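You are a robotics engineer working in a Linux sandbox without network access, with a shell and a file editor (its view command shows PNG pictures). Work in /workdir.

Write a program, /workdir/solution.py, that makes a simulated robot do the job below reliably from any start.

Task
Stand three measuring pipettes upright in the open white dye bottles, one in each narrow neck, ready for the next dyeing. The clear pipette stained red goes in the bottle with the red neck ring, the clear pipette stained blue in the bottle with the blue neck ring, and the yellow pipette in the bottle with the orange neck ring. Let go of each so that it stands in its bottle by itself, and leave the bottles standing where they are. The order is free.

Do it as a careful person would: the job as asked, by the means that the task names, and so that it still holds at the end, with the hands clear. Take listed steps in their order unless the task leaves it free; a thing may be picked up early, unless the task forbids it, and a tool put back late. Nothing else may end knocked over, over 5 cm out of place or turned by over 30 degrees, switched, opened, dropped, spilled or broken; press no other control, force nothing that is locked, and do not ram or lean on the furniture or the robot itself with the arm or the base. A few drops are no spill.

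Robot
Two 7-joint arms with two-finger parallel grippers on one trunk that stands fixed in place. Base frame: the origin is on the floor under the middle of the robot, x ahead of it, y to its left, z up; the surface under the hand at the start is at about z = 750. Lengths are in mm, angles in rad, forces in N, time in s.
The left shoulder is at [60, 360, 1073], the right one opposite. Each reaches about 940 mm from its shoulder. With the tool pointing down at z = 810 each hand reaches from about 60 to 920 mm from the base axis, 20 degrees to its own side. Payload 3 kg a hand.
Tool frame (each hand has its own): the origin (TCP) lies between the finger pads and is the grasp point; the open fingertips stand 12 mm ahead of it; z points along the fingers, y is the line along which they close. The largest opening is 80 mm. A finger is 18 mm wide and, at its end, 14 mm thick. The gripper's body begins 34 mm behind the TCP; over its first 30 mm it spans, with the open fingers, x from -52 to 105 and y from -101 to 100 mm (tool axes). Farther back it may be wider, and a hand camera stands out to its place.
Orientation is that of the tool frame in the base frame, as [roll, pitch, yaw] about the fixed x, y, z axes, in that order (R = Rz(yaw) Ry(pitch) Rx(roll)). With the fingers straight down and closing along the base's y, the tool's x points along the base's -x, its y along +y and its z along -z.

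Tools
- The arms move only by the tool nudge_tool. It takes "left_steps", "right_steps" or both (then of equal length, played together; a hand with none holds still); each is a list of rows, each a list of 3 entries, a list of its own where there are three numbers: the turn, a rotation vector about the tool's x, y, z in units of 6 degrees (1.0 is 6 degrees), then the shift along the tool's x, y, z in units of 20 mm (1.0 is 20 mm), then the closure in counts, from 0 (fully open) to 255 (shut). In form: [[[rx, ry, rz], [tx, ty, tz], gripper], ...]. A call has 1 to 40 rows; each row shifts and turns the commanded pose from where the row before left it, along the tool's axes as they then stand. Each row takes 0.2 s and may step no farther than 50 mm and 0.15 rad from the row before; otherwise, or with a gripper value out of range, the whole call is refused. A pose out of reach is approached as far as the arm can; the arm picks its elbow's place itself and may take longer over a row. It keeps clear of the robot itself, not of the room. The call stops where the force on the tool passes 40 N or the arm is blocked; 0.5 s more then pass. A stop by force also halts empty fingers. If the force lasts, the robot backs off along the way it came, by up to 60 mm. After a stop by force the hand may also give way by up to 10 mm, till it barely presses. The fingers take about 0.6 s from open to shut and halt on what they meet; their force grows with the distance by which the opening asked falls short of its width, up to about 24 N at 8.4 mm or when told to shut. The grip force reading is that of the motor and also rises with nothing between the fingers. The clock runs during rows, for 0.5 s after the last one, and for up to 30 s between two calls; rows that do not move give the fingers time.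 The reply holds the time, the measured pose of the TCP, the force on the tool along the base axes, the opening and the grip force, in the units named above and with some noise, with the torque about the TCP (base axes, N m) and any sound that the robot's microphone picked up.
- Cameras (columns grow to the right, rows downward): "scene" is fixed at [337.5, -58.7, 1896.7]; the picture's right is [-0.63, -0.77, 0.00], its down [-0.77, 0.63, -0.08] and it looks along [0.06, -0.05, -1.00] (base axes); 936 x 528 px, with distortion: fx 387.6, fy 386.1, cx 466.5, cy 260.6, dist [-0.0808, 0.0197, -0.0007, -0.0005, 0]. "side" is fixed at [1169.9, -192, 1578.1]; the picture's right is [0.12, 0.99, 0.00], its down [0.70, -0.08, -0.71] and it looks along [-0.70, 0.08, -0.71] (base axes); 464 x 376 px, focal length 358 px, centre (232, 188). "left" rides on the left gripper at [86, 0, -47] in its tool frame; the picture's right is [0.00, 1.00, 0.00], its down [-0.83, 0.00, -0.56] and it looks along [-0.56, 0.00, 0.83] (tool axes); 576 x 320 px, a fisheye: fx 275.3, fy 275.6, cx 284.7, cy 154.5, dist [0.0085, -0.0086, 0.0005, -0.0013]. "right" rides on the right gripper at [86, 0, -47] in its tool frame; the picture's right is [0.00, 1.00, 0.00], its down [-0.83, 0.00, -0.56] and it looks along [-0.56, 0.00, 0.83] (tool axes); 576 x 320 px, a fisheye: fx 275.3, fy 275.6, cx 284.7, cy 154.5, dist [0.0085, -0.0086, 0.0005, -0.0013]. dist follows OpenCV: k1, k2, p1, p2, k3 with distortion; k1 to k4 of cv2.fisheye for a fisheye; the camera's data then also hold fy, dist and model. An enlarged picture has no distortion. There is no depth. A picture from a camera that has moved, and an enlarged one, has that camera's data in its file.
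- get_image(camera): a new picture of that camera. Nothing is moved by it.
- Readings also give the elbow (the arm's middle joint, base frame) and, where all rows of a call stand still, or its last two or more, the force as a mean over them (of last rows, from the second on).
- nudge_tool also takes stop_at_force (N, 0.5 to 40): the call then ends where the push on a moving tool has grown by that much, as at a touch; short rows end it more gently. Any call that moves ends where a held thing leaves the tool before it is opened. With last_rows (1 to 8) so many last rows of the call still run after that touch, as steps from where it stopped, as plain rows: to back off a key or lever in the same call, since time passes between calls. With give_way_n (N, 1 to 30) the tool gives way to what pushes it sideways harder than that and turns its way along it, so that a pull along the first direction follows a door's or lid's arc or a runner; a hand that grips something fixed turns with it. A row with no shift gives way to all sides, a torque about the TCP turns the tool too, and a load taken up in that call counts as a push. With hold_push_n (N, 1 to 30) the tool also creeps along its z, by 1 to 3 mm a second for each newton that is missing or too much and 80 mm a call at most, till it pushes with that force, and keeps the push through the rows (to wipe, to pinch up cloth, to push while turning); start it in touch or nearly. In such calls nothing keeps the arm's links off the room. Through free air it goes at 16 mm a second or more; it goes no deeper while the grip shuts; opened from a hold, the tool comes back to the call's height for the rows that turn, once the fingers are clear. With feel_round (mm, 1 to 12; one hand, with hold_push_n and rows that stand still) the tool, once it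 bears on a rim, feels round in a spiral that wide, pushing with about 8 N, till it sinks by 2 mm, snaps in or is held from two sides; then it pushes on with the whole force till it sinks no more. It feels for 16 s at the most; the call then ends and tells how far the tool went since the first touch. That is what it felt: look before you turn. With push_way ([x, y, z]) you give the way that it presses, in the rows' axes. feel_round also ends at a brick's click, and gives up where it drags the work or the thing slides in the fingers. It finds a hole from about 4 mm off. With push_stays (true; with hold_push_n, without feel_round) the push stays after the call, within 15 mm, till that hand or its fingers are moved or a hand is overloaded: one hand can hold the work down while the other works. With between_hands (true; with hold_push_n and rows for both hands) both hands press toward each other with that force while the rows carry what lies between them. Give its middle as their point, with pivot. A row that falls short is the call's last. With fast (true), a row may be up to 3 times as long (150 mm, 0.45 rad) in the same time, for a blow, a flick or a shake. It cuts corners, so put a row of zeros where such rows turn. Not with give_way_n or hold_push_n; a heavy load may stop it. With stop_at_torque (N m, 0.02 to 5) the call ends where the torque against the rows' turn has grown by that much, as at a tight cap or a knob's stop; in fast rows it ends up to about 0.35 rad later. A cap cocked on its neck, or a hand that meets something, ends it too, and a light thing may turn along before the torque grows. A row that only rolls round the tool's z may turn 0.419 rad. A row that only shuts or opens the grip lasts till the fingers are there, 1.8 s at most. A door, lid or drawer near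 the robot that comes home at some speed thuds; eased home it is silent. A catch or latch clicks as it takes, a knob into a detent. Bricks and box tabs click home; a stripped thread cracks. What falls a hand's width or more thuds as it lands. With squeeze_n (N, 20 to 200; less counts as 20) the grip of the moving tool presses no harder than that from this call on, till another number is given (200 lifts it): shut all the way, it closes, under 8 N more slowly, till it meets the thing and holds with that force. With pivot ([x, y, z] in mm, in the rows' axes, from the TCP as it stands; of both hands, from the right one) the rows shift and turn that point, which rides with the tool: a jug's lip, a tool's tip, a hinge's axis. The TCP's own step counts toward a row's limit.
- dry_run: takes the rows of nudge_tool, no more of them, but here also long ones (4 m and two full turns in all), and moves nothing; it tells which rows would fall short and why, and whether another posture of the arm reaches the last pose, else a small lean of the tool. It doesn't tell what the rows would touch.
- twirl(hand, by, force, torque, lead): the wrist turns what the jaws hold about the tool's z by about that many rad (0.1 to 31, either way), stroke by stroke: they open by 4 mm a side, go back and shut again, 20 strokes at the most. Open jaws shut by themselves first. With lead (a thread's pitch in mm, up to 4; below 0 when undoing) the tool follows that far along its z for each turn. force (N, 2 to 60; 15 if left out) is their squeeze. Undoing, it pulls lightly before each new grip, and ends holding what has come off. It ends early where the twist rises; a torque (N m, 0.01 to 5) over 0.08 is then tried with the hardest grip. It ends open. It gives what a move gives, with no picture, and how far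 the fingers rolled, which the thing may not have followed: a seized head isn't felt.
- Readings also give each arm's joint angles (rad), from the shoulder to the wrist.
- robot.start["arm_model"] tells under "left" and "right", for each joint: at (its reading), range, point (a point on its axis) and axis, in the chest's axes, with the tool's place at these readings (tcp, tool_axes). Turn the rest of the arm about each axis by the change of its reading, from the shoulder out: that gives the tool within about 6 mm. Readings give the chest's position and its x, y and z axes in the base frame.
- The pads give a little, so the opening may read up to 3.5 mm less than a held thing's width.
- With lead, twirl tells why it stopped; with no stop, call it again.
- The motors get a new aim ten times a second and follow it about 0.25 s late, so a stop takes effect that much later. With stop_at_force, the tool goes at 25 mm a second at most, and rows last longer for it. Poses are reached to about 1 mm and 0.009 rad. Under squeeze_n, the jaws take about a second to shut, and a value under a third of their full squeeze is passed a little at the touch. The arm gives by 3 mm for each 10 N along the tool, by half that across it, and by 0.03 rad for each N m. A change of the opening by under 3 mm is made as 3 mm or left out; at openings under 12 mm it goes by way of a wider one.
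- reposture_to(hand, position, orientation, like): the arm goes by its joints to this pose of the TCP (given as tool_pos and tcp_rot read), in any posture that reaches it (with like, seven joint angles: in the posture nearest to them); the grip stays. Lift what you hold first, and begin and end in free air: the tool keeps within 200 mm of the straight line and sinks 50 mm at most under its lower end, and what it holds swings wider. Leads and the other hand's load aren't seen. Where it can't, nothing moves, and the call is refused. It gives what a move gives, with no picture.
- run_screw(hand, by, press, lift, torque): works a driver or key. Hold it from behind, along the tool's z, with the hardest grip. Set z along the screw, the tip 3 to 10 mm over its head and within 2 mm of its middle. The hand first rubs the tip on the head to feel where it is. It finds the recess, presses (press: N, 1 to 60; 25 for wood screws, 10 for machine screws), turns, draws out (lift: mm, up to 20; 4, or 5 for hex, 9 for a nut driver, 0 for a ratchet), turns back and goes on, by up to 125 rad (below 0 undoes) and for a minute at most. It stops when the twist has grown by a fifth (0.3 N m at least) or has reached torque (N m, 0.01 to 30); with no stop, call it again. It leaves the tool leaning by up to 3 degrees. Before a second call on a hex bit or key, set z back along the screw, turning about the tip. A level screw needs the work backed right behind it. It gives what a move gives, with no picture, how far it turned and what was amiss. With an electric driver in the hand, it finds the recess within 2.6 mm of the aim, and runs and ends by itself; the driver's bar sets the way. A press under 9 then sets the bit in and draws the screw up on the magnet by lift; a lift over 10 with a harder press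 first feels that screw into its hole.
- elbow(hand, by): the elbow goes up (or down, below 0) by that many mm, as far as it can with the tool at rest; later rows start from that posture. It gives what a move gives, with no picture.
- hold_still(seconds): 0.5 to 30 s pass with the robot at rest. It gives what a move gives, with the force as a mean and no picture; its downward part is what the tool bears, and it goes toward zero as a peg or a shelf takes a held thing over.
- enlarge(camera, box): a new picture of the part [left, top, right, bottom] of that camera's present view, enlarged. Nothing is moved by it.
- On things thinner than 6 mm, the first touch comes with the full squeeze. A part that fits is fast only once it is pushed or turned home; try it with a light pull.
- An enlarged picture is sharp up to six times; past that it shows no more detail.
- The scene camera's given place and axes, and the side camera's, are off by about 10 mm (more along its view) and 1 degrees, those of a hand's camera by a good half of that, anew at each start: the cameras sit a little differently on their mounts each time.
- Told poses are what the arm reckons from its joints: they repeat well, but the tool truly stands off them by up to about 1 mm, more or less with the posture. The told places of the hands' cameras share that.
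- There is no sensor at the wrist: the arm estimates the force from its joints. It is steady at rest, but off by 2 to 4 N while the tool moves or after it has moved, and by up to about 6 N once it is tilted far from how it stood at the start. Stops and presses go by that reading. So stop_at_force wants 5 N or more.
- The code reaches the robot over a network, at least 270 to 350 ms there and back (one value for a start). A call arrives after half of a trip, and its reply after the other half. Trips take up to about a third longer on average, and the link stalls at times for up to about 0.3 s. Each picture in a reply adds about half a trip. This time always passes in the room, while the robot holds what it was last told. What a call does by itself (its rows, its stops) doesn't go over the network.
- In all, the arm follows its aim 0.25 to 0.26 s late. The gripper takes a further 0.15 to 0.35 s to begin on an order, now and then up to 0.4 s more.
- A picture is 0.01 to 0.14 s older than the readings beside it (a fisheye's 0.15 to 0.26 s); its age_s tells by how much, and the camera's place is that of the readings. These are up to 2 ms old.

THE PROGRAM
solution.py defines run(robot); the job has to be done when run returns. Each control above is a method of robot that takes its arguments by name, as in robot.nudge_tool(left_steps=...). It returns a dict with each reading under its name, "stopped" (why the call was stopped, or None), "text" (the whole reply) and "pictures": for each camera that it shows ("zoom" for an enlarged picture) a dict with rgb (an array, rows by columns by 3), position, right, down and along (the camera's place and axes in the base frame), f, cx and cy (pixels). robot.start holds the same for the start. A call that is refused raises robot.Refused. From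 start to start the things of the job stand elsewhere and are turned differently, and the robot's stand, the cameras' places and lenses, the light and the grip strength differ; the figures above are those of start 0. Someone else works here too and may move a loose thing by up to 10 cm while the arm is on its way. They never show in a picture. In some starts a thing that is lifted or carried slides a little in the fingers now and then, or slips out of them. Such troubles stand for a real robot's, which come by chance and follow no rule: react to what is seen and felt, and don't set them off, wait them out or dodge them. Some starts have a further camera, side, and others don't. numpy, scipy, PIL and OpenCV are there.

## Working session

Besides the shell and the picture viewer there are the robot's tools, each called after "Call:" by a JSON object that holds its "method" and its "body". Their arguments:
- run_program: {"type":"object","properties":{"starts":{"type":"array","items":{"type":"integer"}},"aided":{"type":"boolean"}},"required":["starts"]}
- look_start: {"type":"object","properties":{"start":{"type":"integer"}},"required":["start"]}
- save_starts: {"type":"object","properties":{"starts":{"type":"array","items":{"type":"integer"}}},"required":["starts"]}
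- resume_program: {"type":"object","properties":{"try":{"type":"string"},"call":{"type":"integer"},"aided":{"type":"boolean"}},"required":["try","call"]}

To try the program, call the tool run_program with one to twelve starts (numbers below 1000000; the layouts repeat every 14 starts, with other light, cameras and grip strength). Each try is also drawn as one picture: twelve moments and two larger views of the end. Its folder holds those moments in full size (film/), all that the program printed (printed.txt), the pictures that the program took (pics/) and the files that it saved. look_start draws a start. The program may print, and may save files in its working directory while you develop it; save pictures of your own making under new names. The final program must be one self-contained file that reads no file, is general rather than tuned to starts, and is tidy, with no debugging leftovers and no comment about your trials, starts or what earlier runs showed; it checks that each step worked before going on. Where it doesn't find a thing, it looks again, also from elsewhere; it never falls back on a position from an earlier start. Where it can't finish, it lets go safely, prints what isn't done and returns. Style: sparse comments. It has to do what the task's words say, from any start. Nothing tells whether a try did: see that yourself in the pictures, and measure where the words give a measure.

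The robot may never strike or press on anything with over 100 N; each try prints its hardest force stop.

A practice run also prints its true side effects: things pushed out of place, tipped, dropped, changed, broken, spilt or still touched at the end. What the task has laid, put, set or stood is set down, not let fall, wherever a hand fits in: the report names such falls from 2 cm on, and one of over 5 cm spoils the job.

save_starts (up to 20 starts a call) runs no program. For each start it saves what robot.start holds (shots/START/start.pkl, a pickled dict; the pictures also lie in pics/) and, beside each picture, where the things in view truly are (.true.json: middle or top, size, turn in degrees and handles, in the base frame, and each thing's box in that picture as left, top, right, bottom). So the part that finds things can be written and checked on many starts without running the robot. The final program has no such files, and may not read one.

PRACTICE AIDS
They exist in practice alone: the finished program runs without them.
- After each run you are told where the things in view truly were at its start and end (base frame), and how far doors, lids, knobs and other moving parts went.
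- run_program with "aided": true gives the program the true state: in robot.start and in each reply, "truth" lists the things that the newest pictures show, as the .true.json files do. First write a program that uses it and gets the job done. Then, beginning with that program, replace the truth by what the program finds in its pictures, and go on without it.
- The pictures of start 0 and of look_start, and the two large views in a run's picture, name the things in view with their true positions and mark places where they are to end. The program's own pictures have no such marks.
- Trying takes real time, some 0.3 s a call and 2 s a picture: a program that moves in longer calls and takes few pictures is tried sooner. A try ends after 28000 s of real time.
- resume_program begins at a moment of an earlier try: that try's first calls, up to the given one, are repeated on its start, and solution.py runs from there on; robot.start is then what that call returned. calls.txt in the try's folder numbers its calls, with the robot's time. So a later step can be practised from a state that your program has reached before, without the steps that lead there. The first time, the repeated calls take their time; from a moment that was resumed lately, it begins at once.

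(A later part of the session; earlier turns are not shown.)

View /workdir/v/a.png

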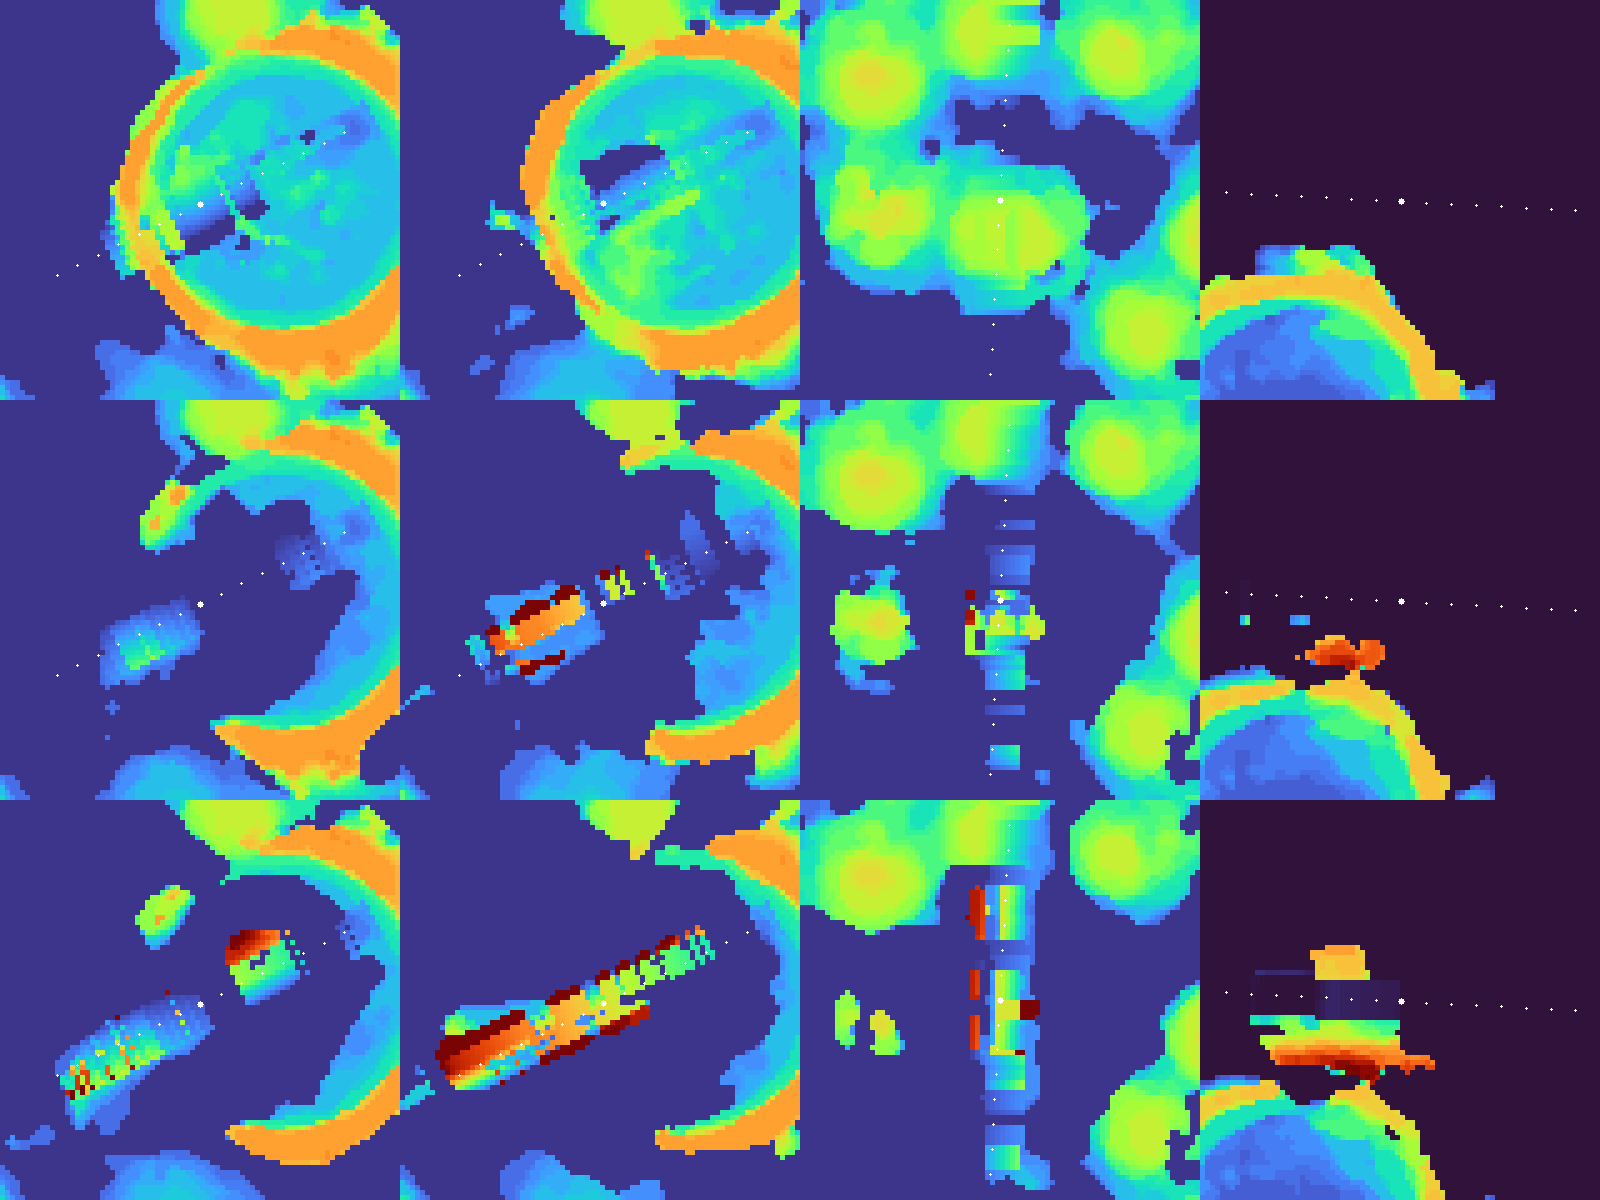

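```bash
cd /workdir; ls; wc -l src/*.py; cat build.sh; cat src/10_base.py src/20_body.py
```

```text
build.sh
dev_collect.py
dev_tail.py
dv.py
explib.py
kin.py
lg.py
lib.py
mont.py
ortho.py
pics
runs
shots
solution.py
src
src_v1
start0
summ.py
t_bot.py
t_cal.py
t_cal2.py
t_col.py
t_det.py
t_det2.py
t_det3.py
t_det4.py
t_fit.py
t_halo.py
t_lay.py
t_lay2.py
t_lay3.py
t_load.py
t_pics.py
t_plan.py
t_plan2.py
t_plan3.py
t_prof.py
t_prof2.py
t_rel.py
t_rel2.py
t_show.py
t_stand.py
t_terr.py
t_x.py
v
  109 src/10_base.py
  169 src/20_body.py
  115 src/30_view.py
  101 src/35_calib.py
  195 src/40_find.py
   72 src/42_bottles.py
   40 src/43_held.py
   90 src/44_relief.py
   76 src/50_terrain.py
  164 src/60_motion.py
  202 src/70_plans.py
  172 src/75_look.py
  197 src/80_job.py
 1702 total
#!/bin/bash
cd /workdir
if [ "$1" = final ]; then cat src/*.py > solution.py; else cat src/*.py dev_tail.py > solution.py; fi
python -m pyflakes solution.py 2>/dev/null | head
python -c "import ast;ast.parse(open('solution.py').read())"
"""Stand the red, blue and yellow pipettes in their dye bottles. Lengths in mm, angles in rad."""
import collections
import contextlib
import itertools

import cv2
import numpy as np
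from scipy import fft
from scipy.spatial.transform import Rotation

SIDES = ("left", "right")
OTHER = {"left": "right", "right": "left"}
UP = np.array([0.0, 0.0, 1.0])
TABLE = 750.0
rad = np.radians

# Pipette: radius against the place along its axis, from the tip (-74) to the bulb's end (74).
PROFILE = np.array([(-74, 1.1), (-66, 1.65), (-56, 2.8), (-48, 3.45), (-42, 3.7), (29, 3.7), (33, 5.1),
                    (36, 6.2), (40, 6.6), (66, 6.6), (70, 5.7), (73, 3.5), (74, 1.2)])
HALF = 74.0
BULB_FROM, BULB, CAP = 34.0, 54.0, 67.5

# Bottle: radii, and depths under its rim.
BOTTLE_HEIGHT, BOTTLE_DEPTH = 116.0, 112.0
BORE, NECK, RING, BODY = 11.6, 13.0, 15.6, 21.7
RING_DROP, SHOULDER_DROP = 17.3, 40.0

STAIN_HUES = {"red": (-40, 2), "blue": (188, 240), "yellow": (38, 76)}
RING_HUES = {"red": (-30, 8), "blue": (198, 245), "orange": (13, 38)}
BOTTLE_FOR = {"red": "red", "blue": "blue", "yellow": "orange"}

# A squeeze on the bulb would squirt out the dye, so these are held by the stem till the tip is in the bottle.
WET = ("red", "blue")

# Handling: where the bulb is held, finger openings, the lengths of the short straight moves, and forces.
BULB_GRIP = 56.0
TAKING_OPENING, RELEASE_OPENING = 36.0, 48.0
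APPROACH, HOVER, ENTRY, RETREAT = 24.0, 22.0, 40.0, 160.0
SEATED = BOTTLE_DEPTH - 2
SQUEEZE, TOUCH = 20, 6
HANDOVER_COST = 2.0

Grip = collections.namedtuple("Grip", "cost p R inward opening load kind")
Standing = collections.namedtuple("Standing", "cost p R q depth")


class Setback(Exception):
    """A step did not work out; the caller looks again and plans anew."""


class NoWay(Setback):
    """A move was not made, since no free way leads there."""


def unit(v):
    v = np.asarray(v, float)
    return v / np.maximum(np.linalg.norm(v, axis=-1, keepdims=True), 1e-9)


def turn(vector):
    return Rotation.from_rotvec(vector).as_matrix()


def turn_between(a, b):
    normal = np.cross(a, b)
    return turn(unit(normal) * np.arctan2(np.linalg.norm(normal), np.dot(a, b)))


def heading(azimuth, elevation=0.0):
    azimuth, elevation = np.broadcast_arrays(azimuth, elevation)
    return np.stack([np.cos(azimuth) * np.cos(elevation), np.sin(azimuth) * np.cos(elevation),
                     np.sin(elevation)], -1)


def across(axis):
    """Two unit vectors square to the axis, the first of them level."""
    first = unit(np.cross(UP if abs(axis[2]) < 0.95 else [1.0, 0.0, 0.0], axis))
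    return first, np.cross(axis, first)


def grid(*ranges):
    return np.array(list(itertools.product(*ranges)), float)


def radius_at(u):
    return np.interp(u, *PROFILE.T)


class Rod:
    """A pipette's pose: its middle, and its axis from the tip to the bulb."""

    def __init__(self, middle, axis, score=0.0):
        self.middle, self.axis, self.score = np.asarray(middle, float), unit(axis), score

    def at(self, u):
        return self.middle + np.multiply.outer(u, self.axis)

    def place_of(self, point):
        return (point - self.middle) @ self.axis

    def to_tool(self, p, R):
        return Rod(R.T @ (self.middle - p), R.T @ self.axis, self.score)

    def from_tool(self, p, R):
        return Rod(p + R @ self.middle, R @ self.axis, self.score)

    def distance(self, other):
        ends = np.array([-HALF, HALF])
        return np.linalg.norm(self.at(ends) - other.at(ends), axis=1).max()


# ---------------------------------------------------------------- the robot's body

def finger_boxes(opening):
    """Boxes are rows of (x0, x1, y0, y1, z0, z1) in the tool frame."""
    w = opening / 2
    one = np.array([(-9, 9, w, w + 14, -9, 12), (-10, 10, w + 6, w + 19, -12, -5),
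                    (-11, 11, w + 7, w + 27, -34, -12)], float)
    return np.vstack([one, one[:, [0, 1, 3, 2, 4, 5]] * [1, 1, -1, -1, 1, 1]])


PALM_BOXES = np.array([(-21, 21, -102, 102, -108, -34), (-53, -21, -17, 17, -84, -34),
                       (72, 108, -17, 17, -88, -43), (21, 72, -7, 7, -98, -62),
                       (-36, 36, -100, 100, -160, -110), (-47, 47, -47, 47, -290, -100)], float)


def box_skin(boxes, step):
    points = []
    for box in boxes:
        ticks = [np.linspace(lo, hi, int(np.ceil((hi - lo) / step)) + 1) for lo, hi in box.reshape(3, 2)]
        cloud = grid(*ticks)
        points.append(cloud[((cloud == box[0::2]) | (cloud == box[1::2])).any(1)])
    return np.vstack(points)


def box_distance(points, boxes):
    out = np.maximum(np.maximum(boxes[:, 0::2] - points[..., None, :], points[..., None, :] - boxes[:, 1::2]), 0)
    return np.linalg.norm(out, axis=-1).min(-1)


PALM_SKIN = np.vstack([box_skin(PALM_BOXES[:4], 9), box_skin(PALM_BOXES[4:], 30)])
HAND_BALLS = np.array([(0, y, -72, 44) for y in (-70, -25, 25, 70)] + [(0, y, -10, 26) for y in (-35, 0, 35)]
                      + [(88, 0, -65, 30), (0, -55, -120, 45), (0, 55, -120, 45)]
                      + [(0, 0, z, 52) for z in (-140, -190, -240)], float)


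def finger_skin(opening, closed=None):
    """Points on the fingers, and with closed on all that they sweep while shutting so far."""
    openings = [opening] if closed is None else np.linspace(closed, opening, 3)
    return np.vstack([box_skin(finger_boxes(width), 4.5) for width in openings])


def hand_boxes(opening):
    return np.vstack([finger_boxes(opening), PALM_BOXES])


def place(p, R, points):
    """Tool-frame points in the base frame, for a batch of poses."""
    return p[:, None] + points @ R.transpose(0, 2, 1)


class Arm:
    def __init__(self, start, side):
        model = start["arm_model"][side]
        origin, axes = np.array(start["chest position"]), np.array(start["chest axes"])
        self.side = side
        self.zero = np.array(model["at"])
        self.low, self.high = np.array(model["range"]).T
        self.points = np.array(model["point"]) @ axes + origin
        self.axes = unit(np.array(model["axis"]) @ axes)
        self.cross = np.array([np.cross(np.eye(3), a) for a in self.axes])
        self.tcp = np.array(model["tcp"]) @ axes + origin
        self.tool = Rotation.from_matrix((np.array(model["tool_axes"]) @ axes).T).as_matrix()
        self.shoulder, self.mast = self.points[0], (origin - 120 * axes[0])[:2]
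        self.opening = 80.0
        self.load = None
        self.read(start)

    def read(self, reply):
        self.p = np.array(reply[self.side + "_tool_pos"], float)
        self.R = Rotation.from_euler("xyz", reply[self.side + "_tcp_rot"]).as_matrix()
        self.q = np.array(reply[self.side + "_joint angles"], float)
        self.width = reply[self.side + "_grip_width"]

    def holds(self):
        return self.opening == 0 and 3.5 < self.width < 2 * radius_at(BULB) + 4

    def held(self):
        return self.load.from_tool(self.p, self.R)

    def forward(self, q):
        """Tool places and turns, and the joints' points and axes, for a batch of postures."""
        q = np.atleast_2d(q)
        R, t = np.tile(np.eye(3), (len(q), 1, 1)), np.zeros((len(q), 3))
        points, axes = [], []
        for i, K in enumerate(self.cross):
            points.append(R @ self.points[i] + t)
            axes.append(R @ self.axes[i])
            angle = (q[:, i] - self.zero[i])[:, None, None]
            R = R @ (np.eye(3) + np.sin(angle) * K + (1 - np.cos(angle)) * (K @ K))
            t = points[-1] - R @ self.points[i]
        return R @ self.tcp + t, R @ self.tool, np.stack(points, 1), np.stack(axes, 1)

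    def inverse(self, p, R, q, rounds=50, margin=0.12):
        """Damped least squares from the postures q; gives the postures and whether they arrived."""
        q = np.array(q, float)
        low, high = self.low + margin, self.high - margin
        low[3] = max(low[3], 0.62)
        q = np.clip(q, low, high)
        p, R = np.broadcast_to(p, (len(q), 3)), np.broadcast_to(R, (len(q), 3, 3))
        busy = np.arange(len(q))
        for _ in range(rounds):
            now, turned, points, axes = self.forward(q[busy])
            error = np.hstack([(p[busy] - now) / 300,
                               Rotation.from_matrix(R[busy] @ turned.transpose(0, 2, 1)).as_rotvec()])
            far = np.linalg.norm(error, axis=1) > 1.5e-3
            busy, error = busy[far], error[far]
            if not len(busy):
                break
            J = np.concatenate([np.cross(axes, now[:, None] - points) / 300, axes], 2)[far]
            pull = (J @ error[..., None])[..., 0]
            J = J * ~((q[busy] <= low) & (pull < 0) | (q[busy] >= high) & (pull > 0))[..., None]
            step = (J @ np.linalg.solve(J.transpose(0, 2, 1) @ J + 1e-3 * np.eye(6), error[..., None]))[..., 0]
            step *= np.minimum(1, 0.4 / (np.abs(step).max(1, keepdims=True) + 1e-9))
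            q[busy] = np.clip(q[busy] + step, low, high)
        arrived = np.ones(len(q), bool)
        arrived[busy] = False
        return q, arrived

    def seeds(self, p, R):
        """For each pose, a few elbow-up postures that roughly face it."""
        wrist = p - 200 * R[:, :, 2] - self.shoulder
        facing = np.arctan2(wrist[:, 1], wrist[:, 0]) * np.sign(self.axes[0, 2])
        q = np.zeros((len(p), 4, 7)) + [0, 0.1, 0, 2.0, 0, 1.0, 0]
        q[:, :, 0] = facing[:, None]
        q[:, :, 6] = [-2.9, -0.8, 1.3, 0]
        q[:, 3] = self.q
        return q

    def strain(self, q):
        """How awkward postures are: near a joint's end, stretched, or with the elbow swung out."""
        room = np.minimum(q - self.low, self.high - q)
        return ((np.maximum(0.5 - room, 0) ** 2).sum(1) * 8 + np.maximum(1.1 - q[:, 3], 0) ** 2 * 4
                + 0.25 * q[:, 2] ** 2 + 0.1 * q[:, 4] ** 2)

    def balls(self, q, with_load=False):
        """The arm, the hand and what it holds as spheres: centres for each posture, and radii."""
        p, R, points, axes = self.forward(q)
        shoulder, upper, elbow, wrist, hinge = points[:, 0], points[:, 2], points[:, 3], points[:, 4], axes[:, 5]
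        links = [(shoulder, 85), ((shoulder + upper) / 2, 70), (upper, 70), (elbow, 80),
                 (0.7 * elbow + 0.3 * wrist, 70), (0.45 * elbow + 0.55 * wrist, 75), (0.22 * elbow + 0.78 * wrist, 80),
                 (wrist - 55 * hinge, 62), (wrist + 55 * hinge, 62)]
        hand = HAND_BALLS
        if with_load and self.load:
            hand = np.vstack([hand, np.column_stack([self.load.at(np.linspace(-HALF, HALF, 7)), np.full(7, 8)])])
        centres = np.concatenate([np.stack([c for c, _ in links], 1), place(p, R, hand[:, :3])], 1)
        return centres, np.concatenate([[r for _, r in links], hand[:, 3]])


LINK_BALLS = slice(0, 9)


def arms_gap(arm, q, other, other_q, hands=True):
    """The least gap between the two arms; without hands, the one between the two hands is left out."""
    (a, ra), (b, rb) = arm.balls(q, with_load=True), other.balls(other_q, with_load=True)
    gaps = np.linalg.norm(a[:, :, None] - b[:, None], axis=-1) - ra[:, None] - rb
    if not hands:
        gaps[:, LINK_BALLS.stop:, LINK_BALLS.stop:] = np.inf
    return gaps.min((1, 2))


def own_gap(arm, q):
    """The least gap to the mast between the arms, and between the hand and its own arm's base and upper arm."""
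    centres, radii = arm.balls(q)
    base = np.concatenate([centres[:, :3], centres[:, :1] - [0, 0, 150], centres[:, :1] - [0, 0, 280]], 1)
    gaps = np.linalg.norm(centres[:, LINK_BALLS.stop:, None] - base[:, None], axis=-1)
    mast = np.linalg.norm(centres[..., :2] - arm.mast, axis=-1) - radii - 90
    return np.minimum((gaps - radii[LINK_BALLS.stop:, None] - 80).min((1, 2)), mast.min(1))
```

```bash
cd /workdir; cat src/44_relief.py; diff src/44_relief.py /tmp/relief_old.py; cat src/50_terrain.py
```

```text
# ---------------------------------------------------------------- heights from several pictures

def smooth_choice(cost, step=0.06, jump=0.7):
    """The cheapest level for each cell, where neighbours prefer to agree (semi-global matching)."""
    total = np.zeros_like(cost)
    for source, target in ((cost, total), (cost.transpose(1, 0, 2), total.transpose(1, 0, 2))):
        for way in (1, -1):
            running = np.zeros_like(source[0])
            for row, sums in zip(source[::way], target[::way]):
                running -= running.min(1, keepdims=True)
                padded = np.pad(running, ((0, 0), (1, 1)), constant_values=jump)
                running = row + np.minimum(np.minimum(running, jump), np.minimum(padded[:, 2:], padded[:, :-2]) + step)
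                sums += running
    return total.argmin(2)


def appearance(view, hidden):
    """Half-size channels to compare: two tints, brightness and fine detail.

    They lie near 10, at zero where the fingers are, and far below zero behind the hidden pipettes."""
    seen = view.seen.copy()
    for rod in hidden:
        for u in np.arange(-HALF, HALF, 2.0):
            radius = (radius_at(u) + 2.5) / view.pixel_size(rod.at(u))
            cv2.circle(seen, tuple(int(v) for v in np.rint(view.project(rod.at(u)))), int(radius) + 2, 0, -1)
    weight = seen[..., None].astype(np.float32)

    def blurred(image, sigma):
        return cv2.GaussianBlur(image * weight, (0, 0), sigma) / (cv2.GaussianBlur(weight, (0, 0), sigma)[..., None] + 1e-6)

    tone, broad = (blurred(np.log(view.rgb + 25), sigma)[::2, ::2] for sigma in (1.2, 4.2))
    light, detail = tone.mean(2), (tone - broad).mean(2)
    look = np.dstack([2.0 * (tone[..., 0] - tone[..., 1]), 2.0 * (tone[..., 2] - tone[..., 1]),
                      0.7 * light, 0.3 * detail / (np.abs(detail) + 0.04)])
    return (look + 10) * weight[::2, ::2] - np.float32(1e4) * (view.seen > seen)[::2, ::2, None]


def surface_heights(view, others, looks):
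    """For each pixel of a view the height of what it shows, and whether another view sees that too."""
    levels = np.concatenate([1060 - 1 / np.linspace(1 / 1060, 1 / 315, 24), TABLE + np.arange(0, 124, 3.0)])
    own, double = looks[view], np.diag([2.0, 2.0, 1.0])
    costs, shared = [], []
    for z in levels:
        to_plane = np.linalg.inv(view.homography(z)) @ double
        flats = [warp(looks[other], np.linalg.inv(double) @ other.homography(z) @ to_plane, own.shape[1::-1])
                 for other in others]
        gaps = [cv2.transform(cv2.absdiff(flat, own), np.ones((1, 4))) for flat in flats]
        gaps = [np.where(gap > 8, np.where(gap > 50, *np.float32([HID, 0.4])), np.minimum(gap, 0.8)) for gap in gaps]
        gaps = np.sort([cv2.blur(gap * (own[..., 0] > 5), (3, 3)) for gap in gaps], 0)
        costs.append(gaps[:2].mean(0) + 1e-4 * max(z - TABLE, 0))
        shared.append(np.any([flat[..., 0] > 5 for flat in flats], 0))
    choice = smooth_choice(np.dstack(costs))
    known = np.take_along_axis(np.array(shared), choice[None], 0)[0] & (own[..., 0] > 5)
    return cv2.medianBlur(levels[choice].astype(np.float32), 3), known


def neighbours(view, views):
    """The views that share the most of the table with this one."""
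    bounds = view.footprint(TABLE)
    own = view.flatten(view.seen, bounds, TABLE, 10)
    others = [other for other in views if np.linalg.norm(other.position - view.position) > 50]
    return sorted(others, key=lambda other: -int((own & other.flatten(other.seen, bounds, TABLE, 10)).sum()))[:4]


def relief(views, bounds, cell, hidden):
    """For each cell of these bounds the height above which the views see free air; not a number if they don't."""
    looks = {view: appearance(view, hidden) for view in views}
    depths = []
    for view in views:
        heights, known = surface_heights(view, neighbours(view, views), looks)
        depths.append(cv2.resize((2000 - heights) * known, view.seen.shape[::-1], interpolation=cv2.INTER_NEAREST))
    result, air = TABLE, 0.0
    x, y = np.meshgrid(np.arange(bounds[0], bounds[2], cell), np.arange(bounds[1], bounds[3], cell))
    for z in TABLE + np.arange(0, 127, 2.0):
        seen = 2000 - np.array([view.flatten(depth, bounds, z, cell) for view, depth in zip(views, depths)])
        free, solid = (seen < z - 1.5).sum(0), (np.abs(seen - z) <= 2.5).sum(0)
        standing = (free == 0) & (air < 8) | (solid > 0) & (free < 2) & (air < 8) & (z < TABLE + 62)
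        filled = standing | (solid > 1) & (free <= solid) & (air < 56)
        for rod in hidden:
            offsets = np.dstack([x, y, np.full(x.shape, z)]) - rod.middle
            along = np.clip(offsets @ rod.axis, -HALF, HALF)
            filled &= np.linalg.norm(offsets - along[..., None] * rod.axis, axis=2) > radius_at(along) + 7
        air = np.where(filled, 0.0, air + 2.0 * (free > 1))
        result = np.where(filled, z, result)
    result = cv2.medianBlur(result.astype(np.float32), 3)
    witnesses = np.min([sum(view.flatten(view.seen, bounds, level, cell) for view in views)
                        for level in (TABLE, TABLE + 60)], 0)
    return np.where((witnesses > 1) & (result < z), result - 1.5, np.nan)
20,22c20
<     """Half-size channels to compare: two tints, brightness and fine detail.
< 
<     They lie near 10, at zero where the fingers are, and far below zero behind the hidden pipettes."""
---
>     """Half-size channels to compare: two tints, brightness and fine detail; zero where a thing is to be ignored."""
37c35
<     return (look + 10) * weight[::2, ::2] - np.float32(1e4) * (view.seen > seen)[::2, ::2, None]
---
>     return (look + 10) * weight[::2, ::2]
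50,51c48
<         gaps = [np.where(gap > 8, np.where(gap > 50, *np.float32([HID, 0.4])), np.minimum(gap, 0.8)) for gap in gaps]
<         gaps = np.sort([cv2.blur(gap * (own[..., 0] > 5), (3, 3)) for gap in gaps], 0)
---
>         gaps = np.sort([cv2.blur(np.where(gap > 8, np.float32(0.4), np.minimum(gap, 0.8)), (3, 3)) for gap in gaps], 0)


# ---------------------------------------------------------------- what stands on the table

class Terrain:
    """Heights over the table. What has not been measured counts as cluttered, more so far from the work."""

    CELL = 2.0
    ORIGIN = np.array([0.0, -900.0])
    SHAPE = (900, 650)

    def __init__(self):
        self.y, self.x = np.indices(self.SHAPE) * self.CELL + self.ORIGIN[::-1, None, None]
        self.measured = np.full(self.SHAPE, np.nan, np.float32)
        self.bottles, self.filled, self.work = {}, set(), []
        self.spread = {}

    def changed(self):
        self.spread = {}

    def mark(self, ring, filled):
        self.filled = self.filled | {ring} if filled else self.filled - {ring}
        self.changed()

    def cells(self, points):
        cells = np.rint((np.asarray(points)[..., :2] - self.ORIGIN) / self.CELL).astype(int)
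        cells = np.clip(cells, 0, np.array(self.SHAPE[::-1]) - 1)
        return cells[..., 1], cells[..., 0]

    def measure(self, views, middle, reach, hidden=()):
        rows, columns = self.cells([middle[:2] - reach, middle[:2] + reach])
        bounds = (self.ORIGIN + self.CELL * np.column_stack([columns, rows])).ravel()
        heights = relief(views, bounds, self.CELL, hidden)
        np.copyto(self.measured[slice(*rows), slice(*columns)], heights, where=~np.isnan(heights))
        self.changed()

    def leave_out(self, rod):
        """Put in the pipette's place what lies on either side of it, and level the ground that it lies on."""
        side, width = across(rod.axis)[0], 11.0
        offsets = np.dstack([self.x - rod.middle[0], self.y - rod.middle[1]])
        u, v = offsets @ rod.axis[:2] / (rod.axis[:2] @ rod.axis[:2]), offsets @ side[:2]
        ground = min(rod.at(BULB)[2] - radius_at(BULB), TABLE + 4)
        self.measured[(self.measured < ground + 5.5) & (np.hypot(u, v) < 200)] = ground
        strip = (np.abs(u) < HALF + 10) & (np.abs(v) < width)
        u, share = u[strip], 0.5 + 0.5 * v[strip] / width
        left, right = (self.measured[self.cells(rod.at(u) + sign * width * side)] for sign in (1, -1))
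        under = np.maximum(rod.at(u)[:, 2] - radius_at(u), ground)
        beside = np.minimum(share * left + (1 - share) * right, self.measured[strip])
        self.measured[strip] = np.where(np.abs(v[strip]) < 8, np.fmin(beside, under), beside)
        self.changed()

    def heights(self, reach):
        """The highest thing within that reach of each cell."""
        if reach not in self.spread:
            size = 2 * int(round(reach / self.CELL)) + 1
            disc = cv2.getStructuringElement(cv2.MORPH_ELLIPSE, (size, size))
            self.spread[reach] = cv2.dilate(self.heights(0), disc) if reach else self.compose()
        return self.spread[reach]

    def compose(self):
        away = np.full(self.SHAPE, np.inf)
        for point in self.work + list(self.bottles.values()):
            away = np.minimum(away, np.hypot(self.x - point[0], self.y - point[1]))
        heights = TABLE + np.interp(away, (130, 170, 240, 300), (60, 120, 120, 265))
        heights = np.where(np.isnan(self.measured), heights, self.measured)
        for colour, rim in self.bottles.items():
            r = np.hypot(self.x - rim[0], self.y - rim[1])
            shape = rim[2] - np.interp(r, (NECK, NECK + 1, RING + 1, BODY + 1), (0, 15, 17, SHOULDER_DROP - 6))
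            heights = np.where(r < BODY + 1, shape, heights)
            heights[r < BODY + 9] = np.minimum(heights, shape)[r < BODY + 9]
            if colour in self.filled:
                heights[r < BODY] = rim[2] + 2 * HALF - BOTTLE_DEPTH + 6
        return heights.astype(np.float32)

    def clearance(self, points, reach):
        return points[..., 2] - self.heights(reach)[self.cells(points)]
```

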